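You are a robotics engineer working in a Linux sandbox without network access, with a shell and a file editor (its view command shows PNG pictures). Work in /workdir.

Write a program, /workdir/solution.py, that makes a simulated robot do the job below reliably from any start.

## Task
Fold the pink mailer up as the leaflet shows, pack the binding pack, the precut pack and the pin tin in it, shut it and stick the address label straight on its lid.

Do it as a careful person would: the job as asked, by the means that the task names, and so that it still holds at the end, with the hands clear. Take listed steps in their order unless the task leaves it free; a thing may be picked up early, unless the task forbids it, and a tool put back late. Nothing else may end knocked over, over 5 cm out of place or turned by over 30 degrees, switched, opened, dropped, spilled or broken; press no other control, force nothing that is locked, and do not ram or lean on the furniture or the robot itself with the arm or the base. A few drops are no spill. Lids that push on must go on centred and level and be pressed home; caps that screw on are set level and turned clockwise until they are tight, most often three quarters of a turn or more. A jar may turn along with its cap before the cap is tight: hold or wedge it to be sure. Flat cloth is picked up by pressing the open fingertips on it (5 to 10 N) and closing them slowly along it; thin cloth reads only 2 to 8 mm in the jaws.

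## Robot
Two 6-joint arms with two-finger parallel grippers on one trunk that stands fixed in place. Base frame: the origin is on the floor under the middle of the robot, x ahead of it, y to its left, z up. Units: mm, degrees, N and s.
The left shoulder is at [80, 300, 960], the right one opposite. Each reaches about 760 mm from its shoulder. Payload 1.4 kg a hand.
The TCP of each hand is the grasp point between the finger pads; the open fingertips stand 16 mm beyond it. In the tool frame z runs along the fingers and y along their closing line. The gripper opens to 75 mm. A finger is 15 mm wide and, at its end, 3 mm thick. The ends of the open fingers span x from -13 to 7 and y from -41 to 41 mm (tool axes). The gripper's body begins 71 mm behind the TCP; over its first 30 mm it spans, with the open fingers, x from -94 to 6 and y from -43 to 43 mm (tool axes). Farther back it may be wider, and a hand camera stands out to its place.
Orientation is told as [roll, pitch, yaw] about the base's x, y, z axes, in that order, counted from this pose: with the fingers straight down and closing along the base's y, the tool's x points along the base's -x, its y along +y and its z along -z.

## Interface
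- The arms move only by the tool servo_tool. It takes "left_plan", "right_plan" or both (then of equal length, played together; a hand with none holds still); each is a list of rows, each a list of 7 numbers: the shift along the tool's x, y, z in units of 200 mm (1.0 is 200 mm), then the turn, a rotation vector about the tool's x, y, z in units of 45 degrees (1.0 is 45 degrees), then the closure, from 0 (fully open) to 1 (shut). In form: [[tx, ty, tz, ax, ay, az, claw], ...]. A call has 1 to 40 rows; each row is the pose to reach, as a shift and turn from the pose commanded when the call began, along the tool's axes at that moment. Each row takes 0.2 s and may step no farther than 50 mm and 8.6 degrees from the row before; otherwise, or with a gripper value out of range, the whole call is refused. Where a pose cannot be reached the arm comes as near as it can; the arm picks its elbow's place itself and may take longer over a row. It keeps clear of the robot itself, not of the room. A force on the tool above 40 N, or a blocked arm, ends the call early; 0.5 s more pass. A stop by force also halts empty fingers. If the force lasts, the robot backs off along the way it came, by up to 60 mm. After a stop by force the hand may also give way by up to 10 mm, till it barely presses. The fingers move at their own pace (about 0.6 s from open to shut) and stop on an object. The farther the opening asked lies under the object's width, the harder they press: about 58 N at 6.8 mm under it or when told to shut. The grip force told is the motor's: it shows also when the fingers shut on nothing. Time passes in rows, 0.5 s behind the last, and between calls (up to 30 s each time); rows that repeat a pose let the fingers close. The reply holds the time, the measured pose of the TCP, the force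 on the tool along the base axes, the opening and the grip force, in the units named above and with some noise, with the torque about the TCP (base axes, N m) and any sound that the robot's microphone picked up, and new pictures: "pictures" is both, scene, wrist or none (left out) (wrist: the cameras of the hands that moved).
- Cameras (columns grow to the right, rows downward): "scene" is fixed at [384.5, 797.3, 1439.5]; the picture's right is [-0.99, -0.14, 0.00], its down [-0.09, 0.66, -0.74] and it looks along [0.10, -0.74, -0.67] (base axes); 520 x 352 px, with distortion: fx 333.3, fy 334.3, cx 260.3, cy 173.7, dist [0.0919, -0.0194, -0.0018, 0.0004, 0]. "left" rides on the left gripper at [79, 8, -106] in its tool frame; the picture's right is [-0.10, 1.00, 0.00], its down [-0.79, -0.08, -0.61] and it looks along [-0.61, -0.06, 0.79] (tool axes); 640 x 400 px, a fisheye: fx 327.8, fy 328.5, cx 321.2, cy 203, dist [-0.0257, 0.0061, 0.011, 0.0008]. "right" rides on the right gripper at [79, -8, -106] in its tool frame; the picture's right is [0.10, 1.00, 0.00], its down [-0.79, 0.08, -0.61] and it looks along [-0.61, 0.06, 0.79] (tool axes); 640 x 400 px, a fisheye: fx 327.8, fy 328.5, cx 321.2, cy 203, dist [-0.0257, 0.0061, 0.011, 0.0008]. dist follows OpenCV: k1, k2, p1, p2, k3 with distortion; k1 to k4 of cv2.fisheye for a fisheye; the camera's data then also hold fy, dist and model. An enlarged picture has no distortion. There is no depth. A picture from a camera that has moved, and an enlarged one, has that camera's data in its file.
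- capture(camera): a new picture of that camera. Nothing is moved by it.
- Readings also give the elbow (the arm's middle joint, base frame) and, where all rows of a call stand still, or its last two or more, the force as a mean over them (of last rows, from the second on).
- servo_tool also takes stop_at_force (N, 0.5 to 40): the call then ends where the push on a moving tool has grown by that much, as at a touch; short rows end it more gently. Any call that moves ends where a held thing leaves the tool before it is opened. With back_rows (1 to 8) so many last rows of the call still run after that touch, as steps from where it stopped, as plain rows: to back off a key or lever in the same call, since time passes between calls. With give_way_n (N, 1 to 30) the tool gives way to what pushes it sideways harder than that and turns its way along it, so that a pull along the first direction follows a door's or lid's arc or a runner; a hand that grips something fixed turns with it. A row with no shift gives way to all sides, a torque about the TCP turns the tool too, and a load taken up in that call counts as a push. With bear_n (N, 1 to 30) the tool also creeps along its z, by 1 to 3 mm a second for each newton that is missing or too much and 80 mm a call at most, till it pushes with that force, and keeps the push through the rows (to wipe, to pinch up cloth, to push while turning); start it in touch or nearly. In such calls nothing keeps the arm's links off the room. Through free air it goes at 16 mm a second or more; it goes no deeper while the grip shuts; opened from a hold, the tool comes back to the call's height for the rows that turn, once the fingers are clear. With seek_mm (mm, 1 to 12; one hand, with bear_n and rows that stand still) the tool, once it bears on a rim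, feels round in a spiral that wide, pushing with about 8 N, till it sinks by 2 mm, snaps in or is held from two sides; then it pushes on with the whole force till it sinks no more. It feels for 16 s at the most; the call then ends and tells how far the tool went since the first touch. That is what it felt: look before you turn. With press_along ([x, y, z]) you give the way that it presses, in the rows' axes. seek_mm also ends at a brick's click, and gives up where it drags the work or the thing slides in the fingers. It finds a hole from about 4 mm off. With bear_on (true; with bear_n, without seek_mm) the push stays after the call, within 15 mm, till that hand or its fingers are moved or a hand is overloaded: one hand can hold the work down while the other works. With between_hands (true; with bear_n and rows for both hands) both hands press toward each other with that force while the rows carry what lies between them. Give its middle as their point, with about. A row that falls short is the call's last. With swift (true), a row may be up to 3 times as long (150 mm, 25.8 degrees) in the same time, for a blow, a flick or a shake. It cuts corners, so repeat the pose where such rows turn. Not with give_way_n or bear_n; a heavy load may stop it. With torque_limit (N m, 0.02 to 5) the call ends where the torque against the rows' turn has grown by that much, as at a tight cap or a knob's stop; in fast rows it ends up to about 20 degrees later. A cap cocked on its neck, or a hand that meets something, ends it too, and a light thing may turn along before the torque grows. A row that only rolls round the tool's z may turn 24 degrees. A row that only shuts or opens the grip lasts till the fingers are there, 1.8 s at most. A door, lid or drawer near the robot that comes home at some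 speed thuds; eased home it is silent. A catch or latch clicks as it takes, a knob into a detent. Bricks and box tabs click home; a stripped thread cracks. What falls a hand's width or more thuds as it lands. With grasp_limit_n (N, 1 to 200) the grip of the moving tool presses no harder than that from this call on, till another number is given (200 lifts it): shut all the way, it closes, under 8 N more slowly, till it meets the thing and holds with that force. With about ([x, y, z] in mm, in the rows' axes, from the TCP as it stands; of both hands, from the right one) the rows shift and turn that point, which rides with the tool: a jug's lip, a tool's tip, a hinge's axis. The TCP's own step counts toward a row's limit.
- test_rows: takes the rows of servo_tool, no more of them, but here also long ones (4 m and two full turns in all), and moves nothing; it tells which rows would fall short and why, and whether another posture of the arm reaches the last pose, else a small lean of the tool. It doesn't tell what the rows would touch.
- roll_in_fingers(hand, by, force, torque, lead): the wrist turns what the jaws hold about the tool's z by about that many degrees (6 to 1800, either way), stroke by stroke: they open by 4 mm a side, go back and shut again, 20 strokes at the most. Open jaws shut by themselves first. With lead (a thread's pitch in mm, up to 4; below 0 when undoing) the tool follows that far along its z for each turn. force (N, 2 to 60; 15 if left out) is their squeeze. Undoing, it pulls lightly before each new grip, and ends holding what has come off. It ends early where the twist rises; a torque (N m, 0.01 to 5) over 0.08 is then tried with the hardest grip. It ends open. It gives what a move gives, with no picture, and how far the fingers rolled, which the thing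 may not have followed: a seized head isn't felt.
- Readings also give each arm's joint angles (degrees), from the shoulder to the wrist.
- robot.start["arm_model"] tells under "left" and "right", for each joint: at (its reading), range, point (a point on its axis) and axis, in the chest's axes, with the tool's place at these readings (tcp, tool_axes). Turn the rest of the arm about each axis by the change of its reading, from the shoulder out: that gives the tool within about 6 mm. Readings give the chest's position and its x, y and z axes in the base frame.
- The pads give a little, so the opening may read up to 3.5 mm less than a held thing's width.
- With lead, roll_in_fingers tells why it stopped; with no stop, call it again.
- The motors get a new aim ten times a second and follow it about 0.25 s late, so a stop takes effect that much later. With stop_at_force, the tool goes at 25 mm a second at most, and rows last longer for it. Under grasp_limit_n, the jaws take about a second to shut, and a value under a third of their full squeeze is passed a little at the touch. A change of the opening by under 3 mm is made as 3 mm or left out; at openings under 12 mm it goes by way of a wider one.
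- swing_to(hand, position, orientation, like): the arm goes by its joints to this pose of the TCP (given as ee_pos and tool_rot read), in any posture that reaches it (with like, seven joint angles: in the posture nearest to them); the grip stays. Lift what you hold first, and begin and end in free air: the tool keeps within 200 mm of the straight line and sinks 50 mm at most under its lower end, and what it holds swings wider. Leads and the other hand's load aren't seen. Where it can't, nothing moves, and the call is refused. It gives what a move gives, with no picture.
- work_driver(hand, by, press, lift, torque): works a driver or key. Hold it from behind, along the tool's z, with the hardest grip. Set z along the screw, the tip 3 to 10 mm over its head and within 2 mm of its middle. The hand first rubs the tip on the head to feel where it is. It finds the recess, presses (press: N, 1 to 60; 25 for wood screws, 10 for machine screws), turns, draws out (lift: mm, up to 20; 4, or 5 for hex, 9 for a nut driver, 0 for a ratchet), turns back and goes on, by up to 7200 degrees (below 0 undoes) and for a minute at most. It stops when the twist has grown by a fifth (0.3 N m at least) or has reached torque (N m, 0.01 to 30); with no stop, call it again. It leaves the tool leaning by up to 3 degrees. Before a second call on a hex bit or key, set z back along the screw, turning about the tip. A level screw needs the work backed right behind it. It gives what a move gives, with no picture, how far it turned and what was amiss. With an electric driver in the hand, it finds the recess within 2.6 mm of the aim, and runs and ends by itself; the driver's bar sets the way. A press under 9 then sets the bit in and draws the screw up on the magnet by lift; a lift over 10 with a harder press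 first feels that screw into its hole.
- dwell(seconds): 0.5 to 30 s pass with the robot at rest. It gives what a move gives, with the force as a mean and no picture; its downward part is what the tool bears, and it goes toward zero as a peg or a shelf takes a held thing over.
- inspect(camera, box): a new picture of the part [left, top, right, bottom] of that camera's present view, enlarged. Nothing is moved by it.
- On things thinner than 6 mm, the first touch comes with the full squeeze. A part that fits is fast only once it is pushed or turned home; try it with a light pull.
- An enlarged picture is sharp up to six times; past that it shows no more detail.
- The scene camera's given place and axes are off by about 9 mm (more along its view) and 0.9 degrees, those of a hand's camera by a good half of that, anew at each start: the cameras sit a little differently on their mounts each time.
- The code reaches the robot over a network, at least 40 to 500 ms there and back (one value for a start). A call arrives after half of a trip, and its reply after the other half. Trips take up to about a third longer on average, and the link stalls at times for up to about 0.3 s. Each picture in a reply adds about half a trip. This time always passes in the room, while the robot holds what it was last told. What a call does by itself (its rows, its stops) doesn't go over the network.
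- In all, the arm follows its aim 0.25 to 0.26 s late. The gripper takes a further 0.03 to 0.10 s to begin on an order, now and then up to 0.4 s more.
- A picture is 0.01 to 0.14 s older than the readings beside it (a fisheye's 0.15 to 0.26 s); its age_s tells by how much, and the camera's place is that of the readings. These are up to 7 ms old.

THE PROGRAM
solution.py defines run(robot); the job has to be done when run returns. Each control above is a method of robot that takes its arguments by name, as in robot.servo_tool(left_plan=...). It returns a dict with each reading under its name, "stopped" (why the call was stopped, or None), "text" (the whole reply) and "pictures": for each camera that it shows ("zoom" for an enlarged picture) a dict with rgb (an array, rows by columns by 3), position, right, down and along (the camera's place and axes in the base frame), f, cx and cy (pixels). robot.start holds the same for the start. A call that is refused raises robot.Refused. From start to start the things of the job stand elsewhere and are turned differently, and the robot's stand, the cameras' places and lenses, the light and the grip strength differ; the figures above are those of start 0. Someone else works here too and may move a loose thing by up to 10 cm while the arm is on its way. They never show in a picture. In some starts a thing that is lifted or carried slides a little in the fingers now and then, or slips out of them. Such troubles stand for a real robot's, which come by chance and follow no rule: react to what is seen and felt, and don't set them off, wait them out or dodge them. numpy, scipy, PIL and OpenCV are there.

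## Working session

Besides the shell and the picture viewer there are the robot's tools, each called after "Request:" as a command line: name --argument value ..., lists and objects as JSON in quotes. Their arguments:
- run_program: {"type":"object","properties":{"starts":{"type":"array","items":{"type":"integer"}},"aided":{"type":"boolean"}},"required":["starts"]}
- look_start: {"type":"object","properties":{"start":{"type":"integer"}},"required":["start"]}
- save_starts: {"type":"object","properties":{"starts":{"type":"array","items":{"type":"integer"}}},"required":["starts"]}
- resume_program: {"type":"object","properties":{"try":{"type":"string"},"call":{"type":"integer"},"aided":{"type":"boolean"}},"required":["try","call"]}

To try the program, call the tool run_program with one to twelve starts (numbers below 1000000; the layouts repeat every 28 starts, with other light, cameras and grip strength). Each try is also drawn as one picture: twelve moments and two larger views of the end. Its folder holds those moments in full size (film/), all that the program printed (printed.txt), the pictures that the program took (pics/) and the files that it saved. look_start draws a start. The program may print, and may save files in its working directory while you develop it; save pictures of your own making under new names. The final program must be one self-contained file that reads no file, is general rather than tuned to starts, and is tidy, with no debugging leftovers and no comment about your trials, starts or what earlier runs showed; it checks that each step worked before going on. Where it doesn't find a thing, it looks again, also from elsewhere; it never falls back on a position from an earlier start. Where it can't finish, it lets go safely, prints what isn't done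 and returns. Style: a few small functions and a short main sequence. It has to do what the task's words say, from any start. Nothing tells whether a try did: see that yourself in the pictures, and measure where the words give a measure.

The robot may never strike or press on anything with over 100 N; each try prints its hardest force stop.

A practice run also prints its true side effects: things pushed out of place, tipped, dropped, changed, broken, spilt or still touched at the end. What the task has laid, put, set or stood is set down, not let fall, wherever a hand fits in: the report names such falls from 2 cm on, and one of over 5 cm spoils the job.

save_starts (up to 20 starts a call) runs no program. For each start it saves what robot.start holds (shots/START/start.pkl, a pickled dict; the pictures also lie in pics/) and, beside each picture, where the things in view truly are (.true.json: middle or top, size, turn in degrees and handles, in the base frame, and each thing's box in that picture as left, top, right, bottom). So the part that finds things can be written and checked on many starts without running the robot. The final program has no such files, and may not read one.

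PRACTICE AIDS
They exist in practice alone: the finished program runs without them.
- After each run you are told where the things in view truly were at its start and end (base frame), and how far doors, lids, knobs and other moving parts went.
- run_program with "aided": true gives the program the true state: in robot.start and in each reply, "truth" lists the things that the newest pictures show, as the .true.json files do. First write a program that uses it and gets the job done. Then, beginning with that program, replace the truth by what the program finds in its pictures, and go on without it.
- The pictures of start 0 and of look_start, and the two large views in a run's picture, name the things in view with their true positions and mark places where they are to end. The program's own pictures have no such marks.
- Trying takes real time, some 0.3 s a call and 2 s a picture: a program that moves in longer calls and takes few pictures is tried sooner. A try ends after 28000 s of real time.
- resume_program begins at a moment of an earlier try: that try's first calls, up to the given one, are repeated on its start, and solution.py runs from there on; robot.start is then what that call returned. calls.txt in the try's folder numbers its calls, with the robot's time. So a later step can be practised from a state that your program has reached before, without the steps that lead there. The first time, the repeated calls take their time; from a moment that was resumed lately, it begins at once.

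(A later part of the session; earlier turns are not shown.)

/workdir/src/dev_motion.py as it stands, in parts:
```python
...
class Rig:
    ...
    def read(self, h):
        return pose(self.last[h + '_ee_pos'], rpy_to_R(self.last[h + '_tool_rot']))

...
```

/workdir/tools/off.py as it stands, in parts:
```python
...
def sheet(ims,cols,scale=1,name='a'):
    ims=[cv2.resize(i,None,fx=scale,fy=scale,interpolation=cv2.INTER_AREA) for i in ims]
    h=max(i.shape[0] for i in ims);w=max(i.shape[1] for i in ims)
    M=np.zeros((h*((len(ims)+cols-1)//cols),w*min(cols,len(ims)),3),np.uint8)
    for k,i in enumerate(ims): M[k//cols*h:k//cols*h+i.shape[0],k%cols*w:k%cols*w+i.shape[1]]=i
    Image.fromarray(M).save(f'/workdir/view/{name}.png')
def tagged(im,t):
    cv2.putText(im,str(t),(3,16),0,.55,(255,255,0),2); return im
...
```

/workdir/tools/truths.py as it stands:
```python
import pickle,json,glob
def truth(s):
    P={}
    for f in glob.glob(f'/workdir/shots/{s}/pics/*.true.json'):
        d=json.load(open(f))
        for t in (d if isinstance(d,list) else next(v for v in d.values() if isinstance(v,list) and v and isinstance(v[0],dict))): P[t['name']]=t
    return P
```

View /workdir/view/a.png

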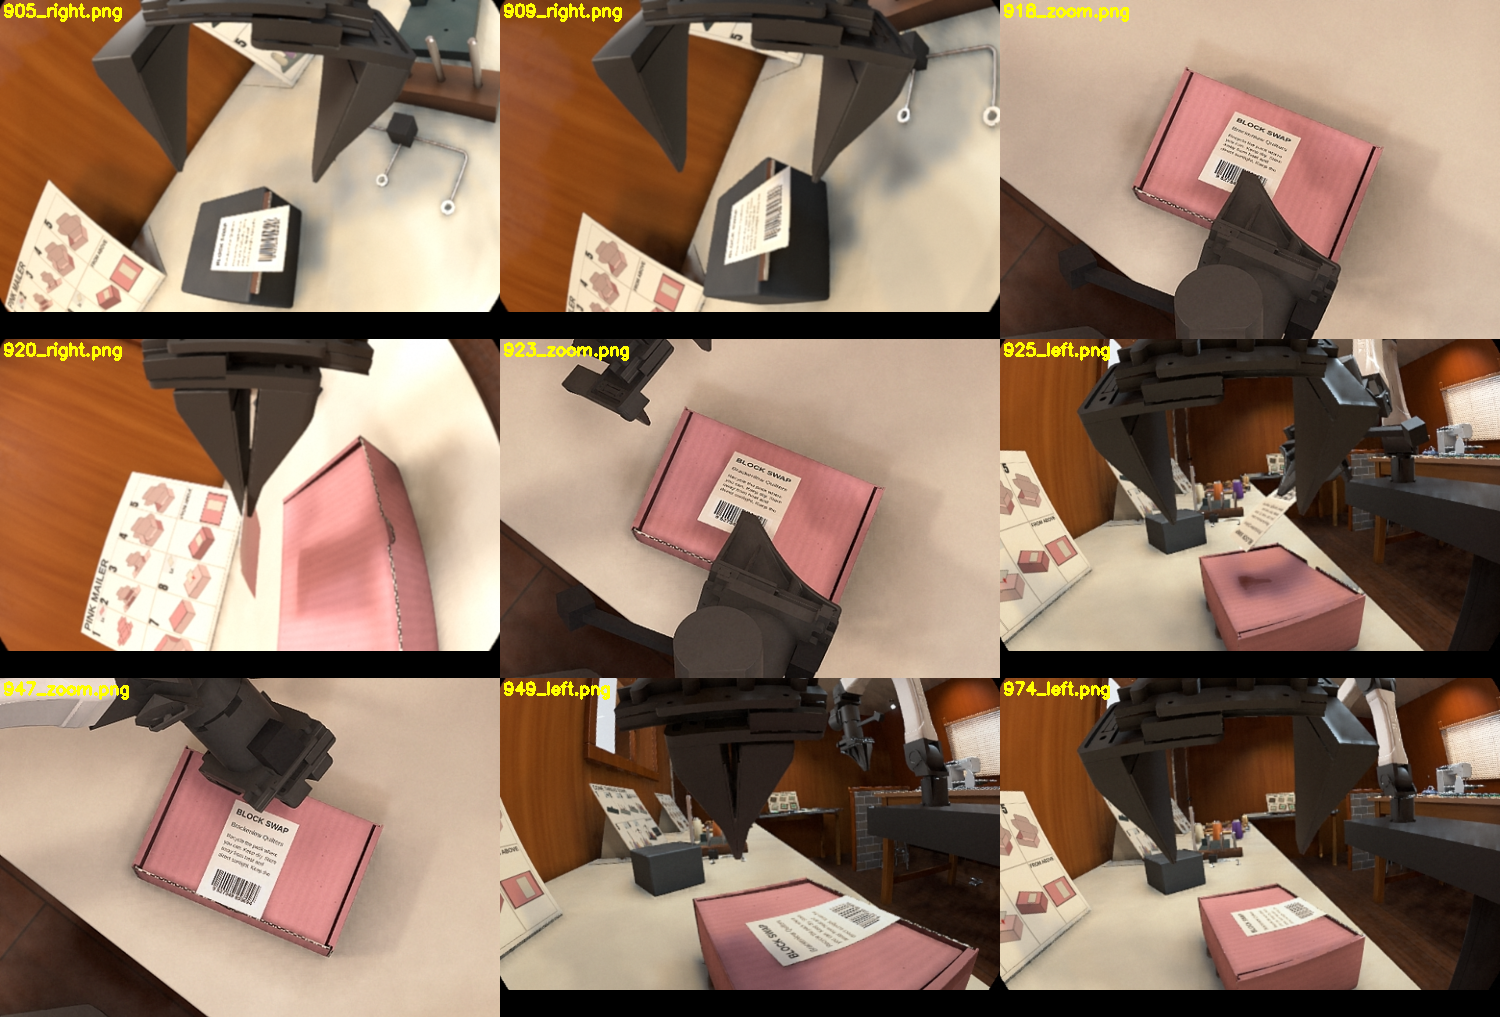

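```bash
cd /workdir && cat tools/off.py | head -60; for s in 112 114 115 116 117 118 119 120 121 122 123; do echo -n "$s: "; ls runs/079_start$s/pics | grep png | sort -n | tail -16 | tr '\n' ' '; echo; done; ls runs/079_start118; cat runs/079_start118/printed.txt
```

```text
# offline helpers: rebuild rigs / views from a run folder
import sys, builtins, pickle, glob, os, json; sys.path.insert(0,"/workdir")
import solution as S
from solution import *
print=builtins.print
from PIL import Image
exec(open('/workdir/tools/truths.py').read())
np.set_printoptions(precision=2,suppress=True,linewidth=200)
def rdir(run,start): return f'/workdir/runs/{run:03d}_start{start}'
def pic(d,n):
    log=pickle.load(open(d+'/log.pkl','rb'))[0]; ns=[e[0] for e in log if e[1] in('capture','inspect')]
    fs=sorted(glob.glob(f'{d}/pics/*.png'),key=lambda f:int(os.path.basename(f).split('_')[0]))
    f=fs[ns.index(n)-len(ns)]
    p=json.load(open(f[:-4]+'.json')); p['rgb']=np.array(Image.open(f).convert('RGB'))
    return p
def fresh_rig(start):
    class R: pass
    R.start=pickle.load(open(f'/workdir/shots/{start}/start.pkl','rb'))
    return Rig(R)
def state(run,start,n):
    u=Unpickler(open(f'{rdir(run,start)}/state{n}.pkl','rb')); u.robot=None
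    s=u.load(); upgrade(s[0]); return s
def shots(run,start,rig,lo=0,hi=1e9):
    d=rdir(run,start); log=pickle.load(open(d+'/log.pkl','rb'))[0]
    for n,tool,kw,r,aims in log:
        if 'left_ee_pos' in r: rig.reply=r
        if tool in('capture','inspect') and lo<=n<=hi:
            yield n,kw['camera'],S._photograph(rig,kw['camera'],{'pictures':{'p':pic(d,n)}}),r
def overlay(v,edges=None,scale=1):
    im=v.rgb.copy(); im[v.open<.5]=im[v.open<.5]*.6+(0,0,70)
    im=cv2.resize(im,None,fx=scale,fy=scale)
    if edges is not None and len(edges.index):
        for p,f,o in zip(v.project(edges.points),edges.found,edges.outer):
            cv2.circle(im,np.int32((p+.5)*scale).tolist(),1,((0,255,0) if o else (0,255,255)) if f else ((255,0,0) if o else (255,160,0)),-1)
    return im[::-1,::-1].copy() if v.fisheye else im
def sheet(ims,cols,scale=1,name='a'):
    ims=[cv2.resize(i,None,fx=scale,fy=scale,interpolation=cv2.INTER_AREA) for i in ims]
    h=max(i.shape[0] for i in ims);w=max(i.shape[1] for i in ims)
    M=np.zeros((h*((len(ims)+cols-1)//cols),w*min(cols,len(ims)),3),np.uint8)
    for k,i in enumerate(ims): M[k//cols*h:k//cols*h+i.shape[0],k%cols*w:k%cols*w+i.shape[1]]=i
    Image.fromarray(M).save(f'/workdir/view/{name}.png')
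def tagged(im,t):
    cv2.putText(im,str(t),(3,16),0,.55,(255,255,0),2); return im
def states(run,s): return sorted(int(f.split('state')[1][:-4]) for f in glob.glob(rdir(run,s)+'/state*.pkl'))
def px(p): return np.int32(np.c_[(650-p[...,1].ravel()),(900-p[...,0].ravel())]*0.37)
def dots(im,p,c):
    for a in px(p): cv2.circle(im,a.tolist(),1,c,-1)
def hand_cloud(gap=0):
    P=[]
    for z in np.arange(18,-52,-3.):
        lo=np.interp(-z,(-18,35,48),(-5,-55,-94)); th=np.interp(-z,(-18,4,28,50),(3,6.5,14,22))
        P+=[(x,s*(gap/2+y),z) for x in np.linspace(lo,7,int((7-lo)/8)+2) for y in (0,th if True else 0) for s in (1,-1)]
    P+=[(x,y,z) for x in np.linspace(-96,6,10) for y in np.linspace(-43,43,7) for z in (-58,-82)]
    P+=[(-44+28*cos(a),28*sin(a),z) for a in range(0,360,30) for z in (-90,-110,-130,-150,-180)]
    P+=[(x,y,z) for x in (64,79,94) for y in (-20,0,20) for z in (-100,-130)]+[(x,0,-110) for x in (0,20,40)]
    return np.array(P)
112: 1274_right.png 1278_right.png 1288_zoom.png 1290_right.png 1293_zoom.png 1295_left.png 1317_zoom.png 1319_left.png 1320_scene.png 1324_right.png 1345_zoom.png 1346_scene.png 1350_left.png 1356_right.png 1361_zoom.png 1363_left.png 
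114: 992_scene.png 996_right.png 1000_right.png 1009_zoom.png 1011_right.png 1014_zoom.png 1016_left.png 1039_zoom.png 1041_left.png 1042_scene.png 1061_zoom.png 1062_scene.png 1066_left.png 1072_right.png 1077_zoom.png 1079_left.png 
115: 845_right.png 884_zoom.png 887_zoom.png 889_left.png 892_scene.png 896_right.png 900_right.png 909_zoom.png 911_right.png 914_zoom.png 916_left.png 936_zoom.png 938_left.png 958_zoom.png 961_zoom.png 963_left.png 
116: 831_right.png 866_zoom.png 869_zoom.png 871_left.png 874_scene.png 878_right.png 882_right.png 892_zoom.png 894_right.png 897_zoom.png 899_left.png 922_zoom.png 925_left.png 944_zoom.png 947_zoom.png 949_left.png 
117: 904_zoom.png 907_zoom.png 909_left.png 912_scene.png 916_right.png 920_right.png 929_zoom.png 931_right.png 934_zoom.png 936_left.png 960_zoom.png 963_left.png 964_scene.png 983_zoom.png 986_zoom.png 988_left.png 
118: 949_left.png 969_zoom.png 972_zoom.png 974_left.png 983_zoom.png 984_zoom.png 987_zoom.png 989_left.png 1001_zoom.png 1002_zoom.png 1005_zoom.png 1007_left.png 1016_zoom.png 1017_zoom.png 1020_zoom.png 1022_left.png 
119: 890_right.png 927_zoom.png 930_zoom.png 932_left.png 935_scene.png 939_right.png 943_right.png 951_zoom.png 953_right.png 956_zoom.png 958_left.png 982_zoom.png 984_left.png 1004_zoom.png 1007_zoom.png 1009_left.png 
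120: 881_zoom.png 884_zoom.png 886_left.png 889_scene.png 893_right.png 897_right.png 906_zoom.png 908_right.png 911_zoom.png 913_left.png 935_zoom.png 937_left.png 938_scene.png 957_zoom.png 960_zoom.png 962_left.png 
121: 962_scene.png 966_right.png 970_right.png 979_zoom.png 981_right.png 984_zoom.png 986_left.png 987_scene.png 989_right.png 1009_zoom.png 1011_left.png 1012_scene.png 1016_right.png 1037_zoom.png 1040_zoom.png 1042_left.png 
122: 862_right.png 897_zoom.png 900_zoom.png 902_left.png 905_scene.png 909_right.png 913_right.png 922_zoom.png 924_right.png 927_zoom.png 929_left.png 951_zoom.png 953_left.png 973_zoom.png 976_zoom.png 978_left.png 
123: 956_zoom.png 959_zoom.png 961_left.png 964_scene.png 968_right.png 972_right.png 981_zoom.png 983_right.png 986_zoom.png 988_left.png 1013_zoom.png 1015_left.png 1016_scene.png 1035_zoom.png 1038_zoom.png 1040_left.png 
calls.txt
film
film.png
pics
printed.txt
solution.py
the label sits 16 mm off the middle and 1 degrees askew
the label sits 16 mm off the middle and 1 degrees askew
the label sits 16 mm off the middle and 1 degrees askew
the label sits 16 mm off the middle and 1 degrees askew
Not done: check lid and label
```

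```bash
cd /workdir && cat > /tmp/v3.py <<'EOF'
exec(open('/workdir/tools/off.py').read())
L={112:(1288,1290,1295),114:(1009,1011,1016),115:(909,911,916),116:(892,894,899),117:(929,931,936),118:(918,920,925),119:(951,953,958),120:(906,908,913),121:(979,981,986),122:(922,924,929),123:(981,983,988)}
ims=[];ims2=[]
for s,(z,r,l) in L.items():
    im=np.array(Image.open(glob.glob(f'runs/079_start{s}/pics/{l}_left.png')[0]).convert('RGB'))[::-1,::-1]
    ims.append(tagged(cv2.resize(im[170:370,230:490],None,fx=1.5,fy=1.5),s))
    im=np.array(Image.open(glob.glob(f'runs/079_start{s}/pics/{r}_right.png')[0]).convert('RGB'))[::-1,::-1]
    ims2.append(tagged(cv2.resize(im[170:370,200:460],None,fx=1.5,fy=1.5),s))
sheet(ims,4); sheet(ims2,4,name='b')
EOF
python3 /tmp/v3.py
```

```text
(no output)
```

View /workdir/view/a.png

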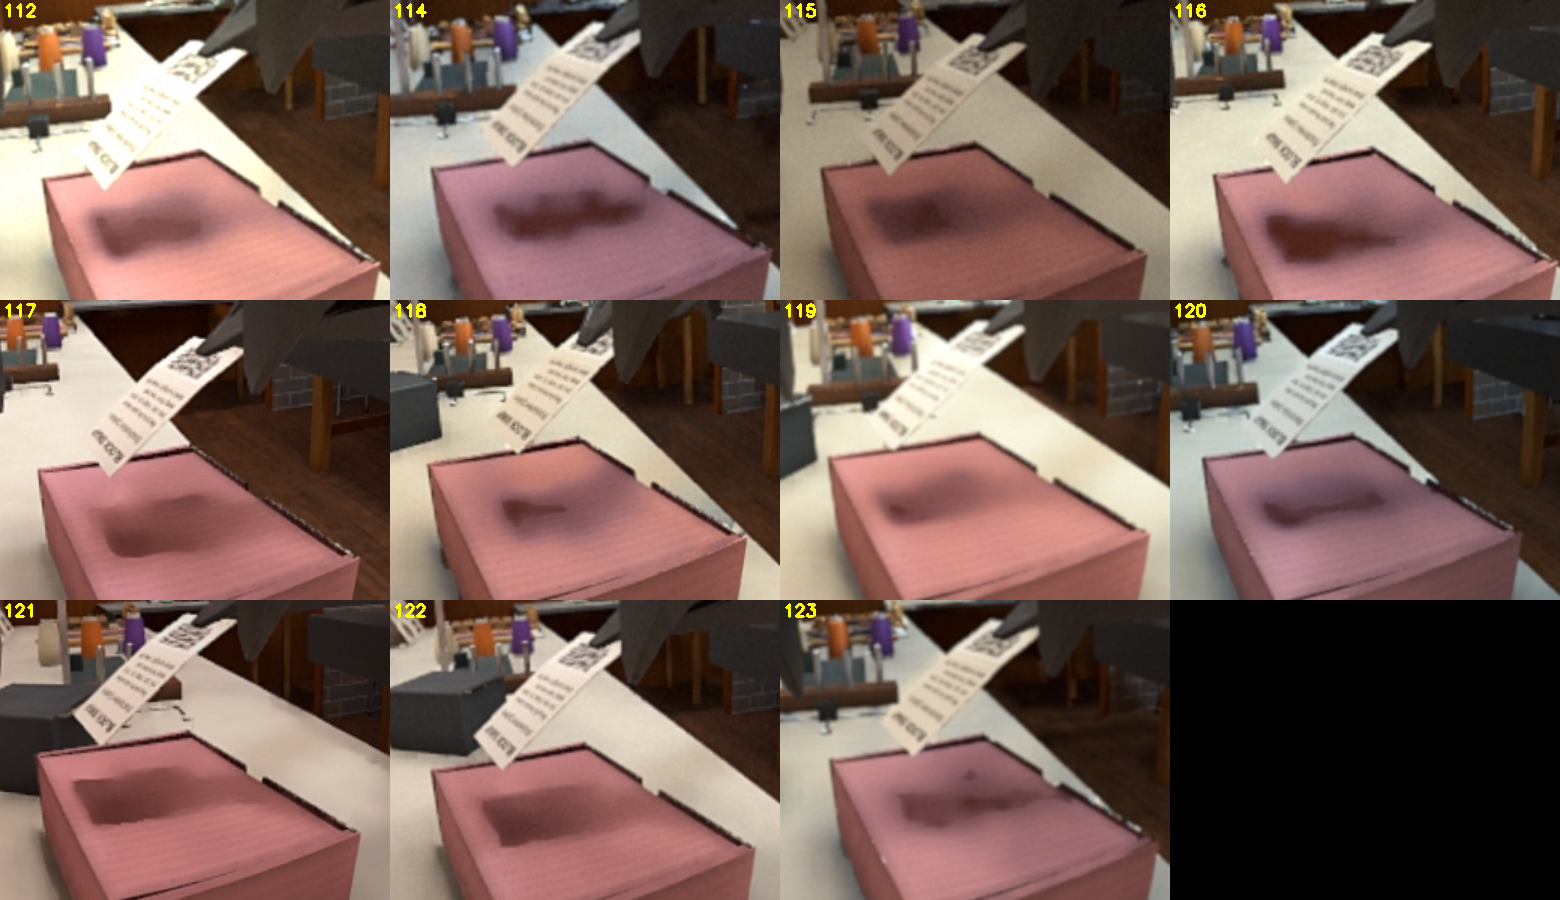

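View /workdir/view/b.png

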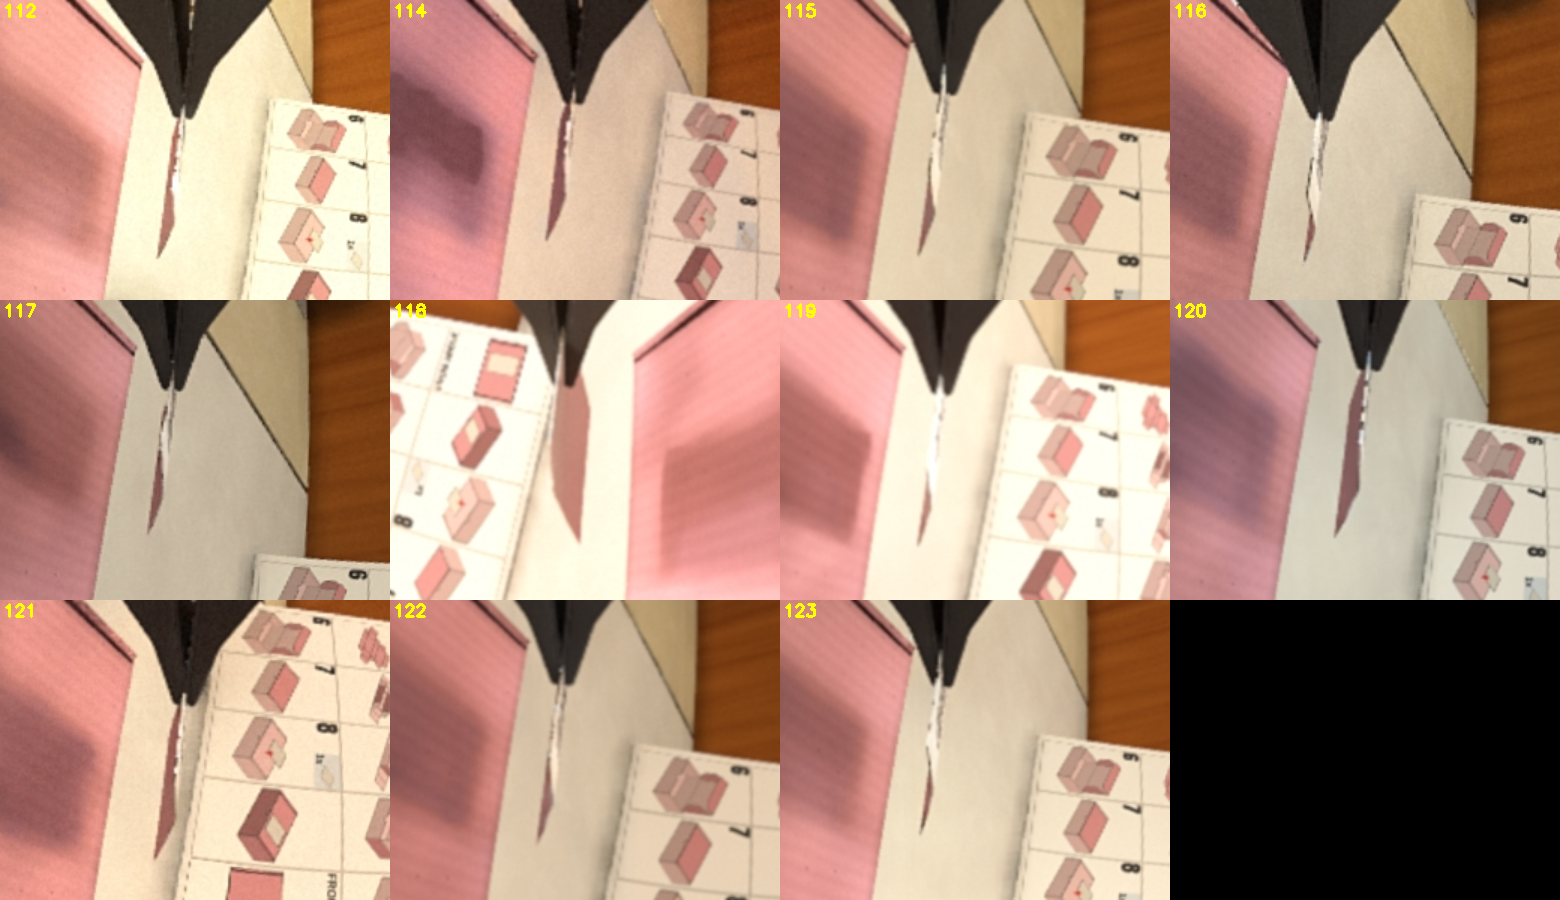

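```bash
cd /workdir && cat final/a_math.py | sed -n 1,127p; cat final/c_mailer.py | sed -n 1,119p; cat tools/ends.py; cat runs/079_start118/pics/925_left.json
```

```text
"""Folds a flat mailer into a box, packs it, shuts it and labels it.

Lengths are in mm, angles in degrees and forces in N. A pose is a 4 x 4 matrix. The mailer's own frame has its
origin under the middle of its floor, u to its right and v towards its lid.
"""
import contextlib
import functools
import itertools

import cv2
import numpy as np
from scipy.optimize import least_squares
from scipy.spatial import cKDTree
from scipy.spatial.transform import Rotation

TABLE = 740.0
FEEDER, LID = 75, 62  # the heights of the label's feeder and of the shut box
X, Y, UP = XYZ = np.eye(3)
EYE = np.eye(4)
DOWN = np.diag([-1.0, 1.0, -1.0])


class Failed(Exception):
    """A step did not work."""


# ---------------------------------------------------------------- poses

def vec(*a):
    return np.array(a, float)


def norm(v):
    return np.linalg.norm(v, axis=-1)


def unit(v):
    return np.asarray(v, float) / np.maximum(norm(v), 1e-9)[..., None]


def sin(deg):
    return np.sin(np.radians(deg))


def cos(deg):
    return np.cos(np.radians(deg))


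def heading(v):
    return np.degrees(np.arctan2(v[..., 1], v[..., 0]))


def wrapped(deg, period=360):
    return (deg + period / 2) % period - period / 2


def rot(axis, deg):
    x, y, z = axis
    K = np.array([[0, -z, y], [z, 0, -x], [-y, x, 0]])
    deg = np.asarray(deg, float)[..., None, None]
    return XYZ + sin(deg) * K + (1 - cos(deg)) * (K @ K)


def rotvec(R):
    return np.degrees(Rotation.from_matrix(R).as_rotvec())


def pose(p=(0, 0, 0), R=XYZ):
    p = np.asarray(p, float)
    T = np.zeros(np.broadcast_shapes(p.shape[:-1], R.shape[:-2]) + (4, 4))
    T[..., :3, :3], T[..., :3, 3], T[..., 3, 3] = R, p, 1
    return T


def nudge(x):
    """The pose that shifts by x[:3] and turns by the rotation vector x[3:]."""
    return pose(x[..., :3], Rotation.from_rotvec(np.radians(x[..., 3:6])).as_matrix())


def change(A, B):
    """The nudge that leads from pose A to pose B."""
    D = inv(A) @ B
    return np.concatenate([D[..., :3, 3], rotvec(D[..., :3, :3])], -1)


def inv(T):
    return np.linalg.inv(T)


def apply(T, p):
    p = np.asarray(p, float)
    if p.ndim == 1:
        return T[..., :3, :3] @ p + T[..., :3, 3]
    return p @ np.swapaxes(T[..., :3, :3], -1, -2) + T[..., None, :3, 3]


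def about(p, axis, deg):
    R = rot(axis, deg)
    return pose(p - R @ np.asarray(p, float), R)


def lying(x, y, yaw):
    """The pose of a thing on the table."""
    return pose(np.stack(np.broadcast_arrays(x, y, TABLE), -1), rot(UP, yaw))


def yaw_of(T):
    return heading(T[..., :2, 0])


def between(A, B, t, centre=(0, 0, 0)):
    """Part of the way from A to B, with the given point on a straight line."""
    C = pose(centre)
    return A @ C @ nudge(np.multiply.outer(t, change(A @ C, B @ C))) @ inv(C)


def lifted(T, height):
    return pose(np.multiply.outer(height, UP)) @ T


def backed(T, way):
    return T @ pose(np.multiply.outer(way, -UP))


def grid(*ranges):
    return np.stack(np.meshgrid(*ranges, indexing='ij'), -1).reshape(-1, len(ranges))


# ---------------------------------------------------------------- the mailer

def mirrored(half):
    return half + [(-u, v) for u, v in half[::-1] if u]


def cut_pattern():
    """name -> (parent, point on the crease, way the panel lies from it, outline), as the blank lies flat."""
    panels = {
        'floor': (None, (0, 0), (0, 1), mirrored([(93.3, -58.5), (93.3, 58.5)])),
        'front': ('floor', (0, -58.5), (0, -1), mirrored([(0, -109.3), (7, -112.5), (10.2, -119.7), (90.6, -119.7), (91, -58.5)])),
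        'back': ('floor', (0, 58.5), (0, 1), mirrored([(91, 58.5), (90.6, 120.5)])),
        'lid': ('back', (0, 120.5), (0, 1), mirrored([(85, 120.5), (85, 235.1)])),
        'tuck': ('lid', (0, 235.1), (0, 1), mirrored([(81, 235.1), (80.5, 273.6), (75.6, 283.6), (64.9, 291.2)]))}
    ear = [(91, 60.5), (139, 59.8), (144.8, 64.2), (144.7, 102.5), (120.3, 116.2), (91, 118.4)]
    wing = [(85, 121.5), (102.2, 127.3), (116.2, 138.5), (130.9, 157.3), (138.7, 172.6), (138.4, 211.2), (85, 230)]
    for side, s in (('left ', -1), ('right ', 1)):
        for name, parent, crease, outline in (
                ('outer', 'floor', 93.3, [(93.3, -59.2), (155.4, -59.2), (155.4, 59.2), (93.3, 59.2)]),
                ('top', side + 'outer', 155.4, [(155.4, -56.3), (160.1, -56.3), (160.1, 56.3), (155.4, 56.3)]),
                ('inner', side + 'top', 160.1, [(160.1, -56.1), (220, -53.2), (220, 53.2), (160.1, 56.1)]),
                ('front ear', 'front', 91, [(u, -v) for u, v in ear]),
                ('back ear', 'back', 91, ear),
                ('wing', 'lid', 85, wing)):
            panels[side + name] = (parent, (s * crease, 0), (s, 0), [(s * u, v) for u, v in outline])
    return panels


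def panel_map():
    """The index of the panel at each half millimetre of the blank, -1 beside it."""
    image = np.full((1200, 1200), -1, np.int16)
    for k, panel in enumerate(PANELS.values()):
        cv2.fillPoly(image, [np.int32(np.round(2 * np.array(panel[3]) + 600))], k)
    return image


def panel_at(p):
    cell = np.clip(np.round(2 * p[..., :2] + 600), 0, 1199).astype(int)
    return PANEL_MAP[cell[..., 1], cell[..., 0]]


def rim_points(spacing=5):
    """Points along all panels' edges: their panel, their place and the way out of the panel."""
    rows = []
    for k, panel in enumerate(PANELS.values()):
        corners = np.array(panel[3], float)
        turning = np.sign(cv2.contourArea(np.float32(corners), True))
        for a, b in zip(corners, np.roll(corners, -1, 0)):
            n = int(norm(b - a) / spacing)
            out = turning * unit((b - a)[::-1] * (1, -1))
            rows += [(k, *(a + (b - a) * (i + 0.5) / n), 1, *out, 0) for i in range(n)]
    rows = np.array(rows)
    return rows[:, 0].astype(int), rows[:, 1:4], rows[:, 4:]


def folded(angles):
    """Where each panel's flat points go, in the mailer's frame, when the creases stand at these angles."""
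    frames = {None: EYE}
    for name, (parent, point, (u, v), _) in PANELS.items():
        frames[name] = frames[parent] @ about((*point, 1), (v, -u, 0), angles.get(name, 0))
    return np.array([frames[name] for name in PANELS])


def placed(frames, panel, points):
    return np.einsum('nij,nj->ni', frames[panel, :3, :3], points) + frames[panel, :3, 3]


def panel_frame(name, angles):
    return folded(angles)[NAMES.index(name)]


def surface(angles):
    return placed(folded(angles), panel_at(SURFACE), SURFACE)


PANELS = cut_pattern()
NAMES = list(PANELS)
PANEL_MAP = panel_map()
RIM_PANEL, RIM, RIM_OUT = rim_points()
SURFACE = np.vstack([grid(np.arange(-216, 217, 12), np.arange(-114, 292, 12), [1]), (RIM - 1.5 * RIM_OUT)[::3]])
SURFACE = SURFACE[panel_at(SURFACE) >= 0]
HEART = vec(0, 55, 0)


class Crease:
    """A crease, in the mailer's frame; angles count from the flat flap towards the side it folds to."""

    def __init__(self, name, along, angles):
        parent, point, (u, v), _ = PANELS[name]
        F = panel_frame(parent, angles)
        self.origin = apply(F, vec(*point, 1) + along * vec(abs(v), abs(u), 0))
        self.flat, self.normal = F[:3, :3] @ (u, v, 0), F[:3, 2]

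    def way(self, angle):
        return self.flat * cos(angle) + self.normal * sin(angle)

    def point(self, out, up):
        return self.origin + self.flat * out + self.normal * up

    def arc(self, angle, radius, behind=0):
        return self.origin + self.way(angle) * radius - self.way(angle + 90) * behind


class Mailer:
    """What is known of the mailer: its pose, its creases' angles, and how far off these may be."""

    def __init__(self, M):
        self.M, self.angles, self.doubts, self.free = M, dict.fromkeys(NAMES[1:], 0.0), {}, NAMES[1:]

    def expect(self, angles, doubt):
        self.angles, self.doubts = self.angles | angles, self.doubts | dict.fromkeys(angles, doubt)

    def lock(self, names):
        self.angles, self.free = self.angles | dict.fromkeys(names, 90.0), [name for name in self.free if name not in names]

    def points(self):
        return apply(self.M, surface(self.angles))

exec(open('/workdir/tools/off.py').read())
run=int(sys.argv[1]); A,B=[],[]
for d in sorted(glob.glob(f'runs/{run:03d}_start*')):
    fs=sorted(glob.glob(f'{d}/pics/*.png'),key=lambda f:int(os.path.basename(f).split('_')[0]))
    rd=lambda f:np.array(Image.open(f).convert('RGB'))
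    f=[f for f in fs if 'left' in f][-1]; im=rd(f)[::-1,::-1]
    A.append(tagged(cv2.resize(im[130:400,140:500],None,fx=1.1,fy=1.1),d.split('start')[1]))
    # the last hand picture that shows all three packs' colours next to pink
    best=None
    for f in fs[::-1]:
        if 'zoom' in f or 'scene' in f: continue
        p=json.load(open(f[:-4]+'.json')); p['rgb']=rd(f); v=View(p).develop(tint_of(p['rgb']),[])
        ms=[h(v)&(v.light>25) for h in (is_blue,is_yellow,is_teal)]
        near=cv2.dilate(np.uint8(v.pink>PINK+.05),np.ones((41,41)))>0
        n=[cv2.morphologyEx(np.uint8(m&near),cv2.MORPH_OPEN,np.ones((3,3))).sum() for m in ms]
        if min(n)>250: best=f; break
    if best: B.append(tagged(cv2.resize(rd(best)[::-1,::-1],None,fx=.62,fy=.62),d.split('start')[1]+' '+os.path.basename(best)))
    else: print('no packed view',d)
sheet(A,4,name='a'); sheet(B,4,name='b')
{"position": [469.7, 200.5, 923.5], "right": [0.9989, -0.0446, 0.0109], "down": [-0.0148, -0.0892, 0.9959], "along": [-0.0434, -0.995, -0.0897], "f": 327.8, "cx": 321.2, "cy": 203.0, "fy": 328.5, "dist": [-0.0257, 0.0061, 0.011, 0.0008], "model": "fisheye", "age_s": 0.214}
```

```bash
cd /workdir && cat final/dev.py; cat tools/b.sh tools/final.sh; cat exp/f0.py; cat exp/mid.py
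```

```text
# ======== development harness (not part of the final program) ========
import resource, sys, builtins, pickle, glob, time, traceback, os, json
np.set_printoptions(precision=1, suppress=True, linewidth=220)
LOGF = None
def say(*a):
    global LOGF
    LOGF = LOGF or open('out.txt', 'w')
    builtins.print(*a, file=LOGF, flush=True)

TNAMES = {'front wall': 'front', 'back wall': 'back', 'tuck flap': 'tuck', 'lid': 'lid'}
for s_ in ('left', 'right'):
    TNAMES.update({s_ + ' outer wall': s_ + ' outer', s_ + ' wall top': s_ + ' top', s_ + ' inner wall': s_ + ' inner', s_ + ' front ear': s_ + ' front ear', s_ + ' back ear': s_ + ' back ear', s_ + ' lid wing': s_ + ' wing'})

class Dev:
    n = 0; truth = {}; fresh = {}; log = []; rig = None; looks = []

_call = Rig.call
def dev_call(self, tool, **kw):
    Dev.n += 1; Dev.rig = self
    if Dev.n > 1500: raise RuntimeError('too many calls')
    r = _call(self, tool, **kw)
    for t in r.get('truth') or []:
        k = t['name'].replace('pink mailer ', ''); Dev.truth[k] = t; Dev.fresh[k] = Dev.n
    odd = {k: r[k] for k in r if r[k] is not None and (k in ('heard', 'stopped') or 'out of reach' in k or 'leant' in k)}
    if odd: say(f'   [{Dev.n}] ***', str(odd)[:200])
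    Dev.log.append((Dev.n, tool, {k: v for k, v in kw.items() if 'plan' not in k}, {k: v for k, v in r.items() if k not in ('pictures', 'text')}, {h.name: (h.aim.copy(), h.gap) for h in self.hands}))
    return r
Rig.call = dev_call
_play = Rig.play
def dev_play(self, rows, options):
    try: return _play(self, rows, options)
    finally:
        if Dev.log and Dev.log[-1][0] == Dev.n: Dev.log[-1][4].update({h.name: (h.aim.copy(), h.gap) for h in self.hands})
Rig.play = dev_play

_photograph = photograph
def photograph(rig, camera, reply):
    v = _photograph(rig, camera, reply)
    v.note = dict(n=Dev.n, camera=camera, T=v.T.copy(), tint=rig.tints[camera], hands=[(h.joints(), h.opening()) for h in rig.hands])
    return v

def true_box():
    m = Dev.truth.get('pink mailer')
    if not m: return None, {}
    return lying(*m['centre'][:2], m['yaw']), {TNAMES[k]: t['now'] for k, t in Dev.truth.items() if k in TNAMES}

def off(M, T): return vec(*(M[:2, 3] - T[:2, 3]), wrapped(yaw_of(M) - yaw_of(T)))

def print(*a): say(f'   [{Dev.n}] !!!', *a)
def short(k): return ''.join(w[0] for w in k.split()) if ' ' in k else k
def report(rig, tag=''):
    M, A = true_box(); m = Dev.truth['pink mailer']
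    say(f'[{Dev.n}] {tag} true', np.int32([*m['centre'], m['yaw'], m['tilt']]), 'off', off(rig.box.M, M), ' '.join(f'{short(k)}={v:.0f}' + (f'({rig.box.angles[k]:.0f})' if abs(rig.box.angles[k] - v) > 3 else '') for k, v in A.items() if abs(v - rig.box.angles[k]) > 3 or abs(v) > 2.5 and (abs(v - 90) > 3.5 or k.split()[-1] in ('wing', 'tuck', 'lid'))))
def peek(rig, tag=''):
    scene_view(rig, rig.box.points()); report(rig, 'peek ' + tag)
_look = look
def look(rig, *a, **k):
    try:
        return _look(rig, *a, **k)
    except Failed:
        report(rig, 'LOOK FAILED'); raise
def note_look(rig, seen): report(rig, f'look {seen.seen}/{seen.agreement:.2f}')

def note_peak(rig):
    import inspect; peek(rig, inspect.stack()[1].function)
def note_label(rig, L=None, score=0):
    if L is None: hand_view(rig.left)
    t = Dev.truth['address label']; M = true_box()[0]
    say(f'[{Dev.n}] label', t['centre'], t['yaw'], 'tilt', t['tilt'], 'in box', apply(inv(M), t['centre']), wrapped(t['yaw'] - yaw_of(M)).round(1), *([] if L is None else ['off', off(L, lying(*t['centre'][:2], t['yaw'])), f'{score:.2f}']), 'gap', rig.right.opening())
def true_pose():
    M, A = true_box(); F = folded(A); names = [k for k in TNAMES if Dev.fresh.get(k, -9) >= Dev.n - 3 and 'wing' not in k and 'ear' not in k]
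    def middle(k): o = np.array(PANELS[k][3]); return vec(*(o.min(0) + o.max(0)) / 2, 1)
    P = np.array([(0, 0, 1)] + [apply(F[NAMES.index(TNAMES[k])], middle(TNAMES[k])) for k in names]); Q = np.array([Dev.truth[k]['centre'] for k in ['pink mailer'] + names])
    return M @ nudge(least_squares(lambda x: (apply(M @ nudge(x), P) - Q).ravel(), np.zeros(6)).x)
def note_tip(rig, guess, seen):
    if seen is None:
        hand_view(rig.left); scene_view(rig); return report(rig, f'hang {change(guess, true_pose())}')
    T = true_pose()
    report(rig, f'tip {seen.seen}/{seen.agreement:.2f} seen {change(guess, seen.M)} true {change(guess, T)} front z {apply(seen.M, FRONT.point(61, 0))[2] - TABLE:.0f} ({apply(T, FRONT.point(61, 0))[2] - TABLE:.0f})')

class Pickler(pickle.Pickler):
    def persistent_id(self, o):
        if o is Dev.rig.robot: return 'robot'
        if isinstance(o, (type, type(say))) and globals().get(o.__name__) is o and o.__module__ == say.__module__: return o.__name__
class Unpickler(pickle.Unpickler):
    def persistent_load(self, k): return self.robot if k == 'robot' else globals()[k]

def checkpoint(rig, k):
    rig.reply = {a: b for a, b in rig.reply.items() if a != 'pictures'}
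    with open(f'state{Dev.n}.pkl', 'wb') as f: Pickler(f).dump((rig, k, Dev.n, Dev.truth, Dev.fresh))
    with open('states.txt', 'a') as f: builtins.print(Dev.n, *signature(rig.reply), file=f)

def signature(r): return np.r_[r['time_s'], r['left_ee_pos'], r['right_ee_pos']]
def state_for(start):
    found = [(round(norm(row[1:] - signature(start)) / 3), -int(f.split('/')[-2][:3]), f.replace('states.txt', f'state{int(row[0])}.pkl'))
             for f in glob.glob('/workdir/runs/*/states.txt') for row in np.loadtxt(f, ndmin=2)]
    say('resumed', min(found)); return min(found)[2]

def run(robot):
    t0 = time.process_time(); first = 0
    if robot.start['time_s'] > 5:
        f = state_for(robot.start); u = Unpickler(open(f, 'rb')); u.robot = robot
        rig, first, Dev.n, Dev.truth, Dev.fresh = u.load()
        if int(f.split('/')[-2][:3]) <= 68 and first > 2: first += 2
        if int(f.split('/')[-2][:3]) <= 70 and first > 14: first += 1
        upgrade(rig); patch(rig)
    else:
        rig = Rig(robot)
    Dev.rig = rig
    for t in robot.start.get('truth') or []: Dev.truth[t['name'].replace('pink mailer ', '')] = t
    try:
        for k, (name, *step) in enumerate(job(rig)):
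            if k < first: continue
            attempt(rig, *step, tries=TRIES)
            say(f'== {k} {name} done: call {Dev.n} t={rig.reply["time_s"]:.0f} cpu={time.process_time() - t0:.0f} mem={resource.getrusage(0).ru_maxrss // 1024}')
            checkpoint(rig, k + 1)
            if k == UNTIL: break
        else: let_go(rig); peek(rig, 'END')
    except Exception as e:
        say(f'== FAILED in {name} at call {Dev.n}:', repr(e), [f'{f.name}:{f.lineno}' for f in traceback.extract_tb(e.__traceback__)][1:])
    finally:
        pickle.dump((Dev.log, Dev.looks), open('log.pkl', 'wb'))

RESUME = UNTIL = None
def patch(rig): pass
def upgrade(rig):
    if rig.box and not hasattr(rig.box, 'free'):
        rig.box.free = NAMES[1:]
        for side in ('left ', 'right '):
            if rig.box.angles[side + 'inner'] > 75: rig.box.lock([side + p for p in ('outer', 'top', 'inner', 'front ear', 'back ear')] + ['front', 'back'] * (side == 'right '))
    if 'lid' in rig.places: rig.places['packing'] = rig.places['shutting'] = rig.places.pop('lid')
    if rig.places and 'regrip' not in rig.places: rig.places['regrip'] = STAGES['regrip'].place(rig)
    for h in rig.hands: h.home = at((70, 540 * h.side, 955), lean(88 * h.side, 0))
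_put = put
def put(hand, pack, grasp, T, height):
    _put(hand, pack, grasp, T, height)
    hand_view(hand); t = Dev.truth[pack.name]
    say(f'[{Dev.n}] put', pack.name, hand.name, np.int32([*T[:2, 3], yaw_of(T)]), 'true', t['centre'], t['tilt'], 'in box', apply(inv(true_box()[0]), t['centre']))
_plan = plan
def plan(rig):
    _plan(rig); say(rig.bench.edge, rig.bench.end, [(k, np.int32([*M[:2,3],yaw_of(M)]).tolist(), round(float(STAGES[k].ease(rig,M)),1)) for k,M in rig.places.items()])
TRIES = 3
def print(*a):
    e = sys.exc_info()[1]
    say(f'   [{Dev.n}] !!!', *a, [f'{f.name}:{f.lineno}' for f in traceback.extract_tb(e.__traceback__)][1:] if e else '')
_drag_to_edge = drag_to_edge
#!/bin/bash
# dev build: final parts + harness + overrides
cd /workdir; cat final/[a-z]_*.py final/dev.py "$@" > solution.py; python3 -m pyflakes solution.py 2>/dev/null | head; python3 -c "import solution"
#!/bin/bash
# clean build: final parts without the dev hooks
cd /workdir; cat final/[a-z]_*.py | grep -vE '^\s*note_(tip|peak|look|label)\(' > solution.py; python3 tools/lint.py; python3 -c "import solution"; grep -n "note_\|Dev\b\|truth" solution.py; wc -l solution.py
def mid_rig(robot, run_, start, n_state, n_call):
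    """the rig of a checkpoint, with the hands' aims of a later call"""
    d = f'/workdir/runs/{run_:03d}_start{start}'
    u = Unpickler(open(f'{d}/state{n_state}.pkl', 'rb')); u.robot = robot
    rig, first, Dev.n, Dev.truth, Dev.fresh = u.load(); Dev.rig = rig; Dev.n = n_call
    for n, tool, kw, r, aims in pickle.load(open(d + '/log.pkl', 'rb'))[0]:
        if n > n_call: break
        for t in r.get('truth') or []: Dev.truth[t['name'].replace('pink mailer ', '')] = t
        if 'left_ee_pos' in r: rig.reply = r
        for h in rig.hands: h.aim, h.gap = aims[h.name]
    offs = [np.array(l.split('off [')[1].split(']')[0].split(), float) for l in open(d + '/out.txt') if ' look ' in l and int(l[1:l.index(']')]) <= n_call][-1]
    M, A = true_box(); rig.box.M = lying(*(M[:2, 3] + offs[:2]), yaw_of(M) + offs[2])
    rig.box.angles |= {k: A[k] for k in rig.box.free if k in A}
    return rig
def wall_state(hand):
    A = true_box()[1]; say(Dev.n, 'gap', hand.opening(), [A[hand.name + k] for k in (' outer', ' top', ' inner', ' front ear', ' back ear')], apply(inv(hand.rig.box.M) @ hand.pose(), TIP))
```

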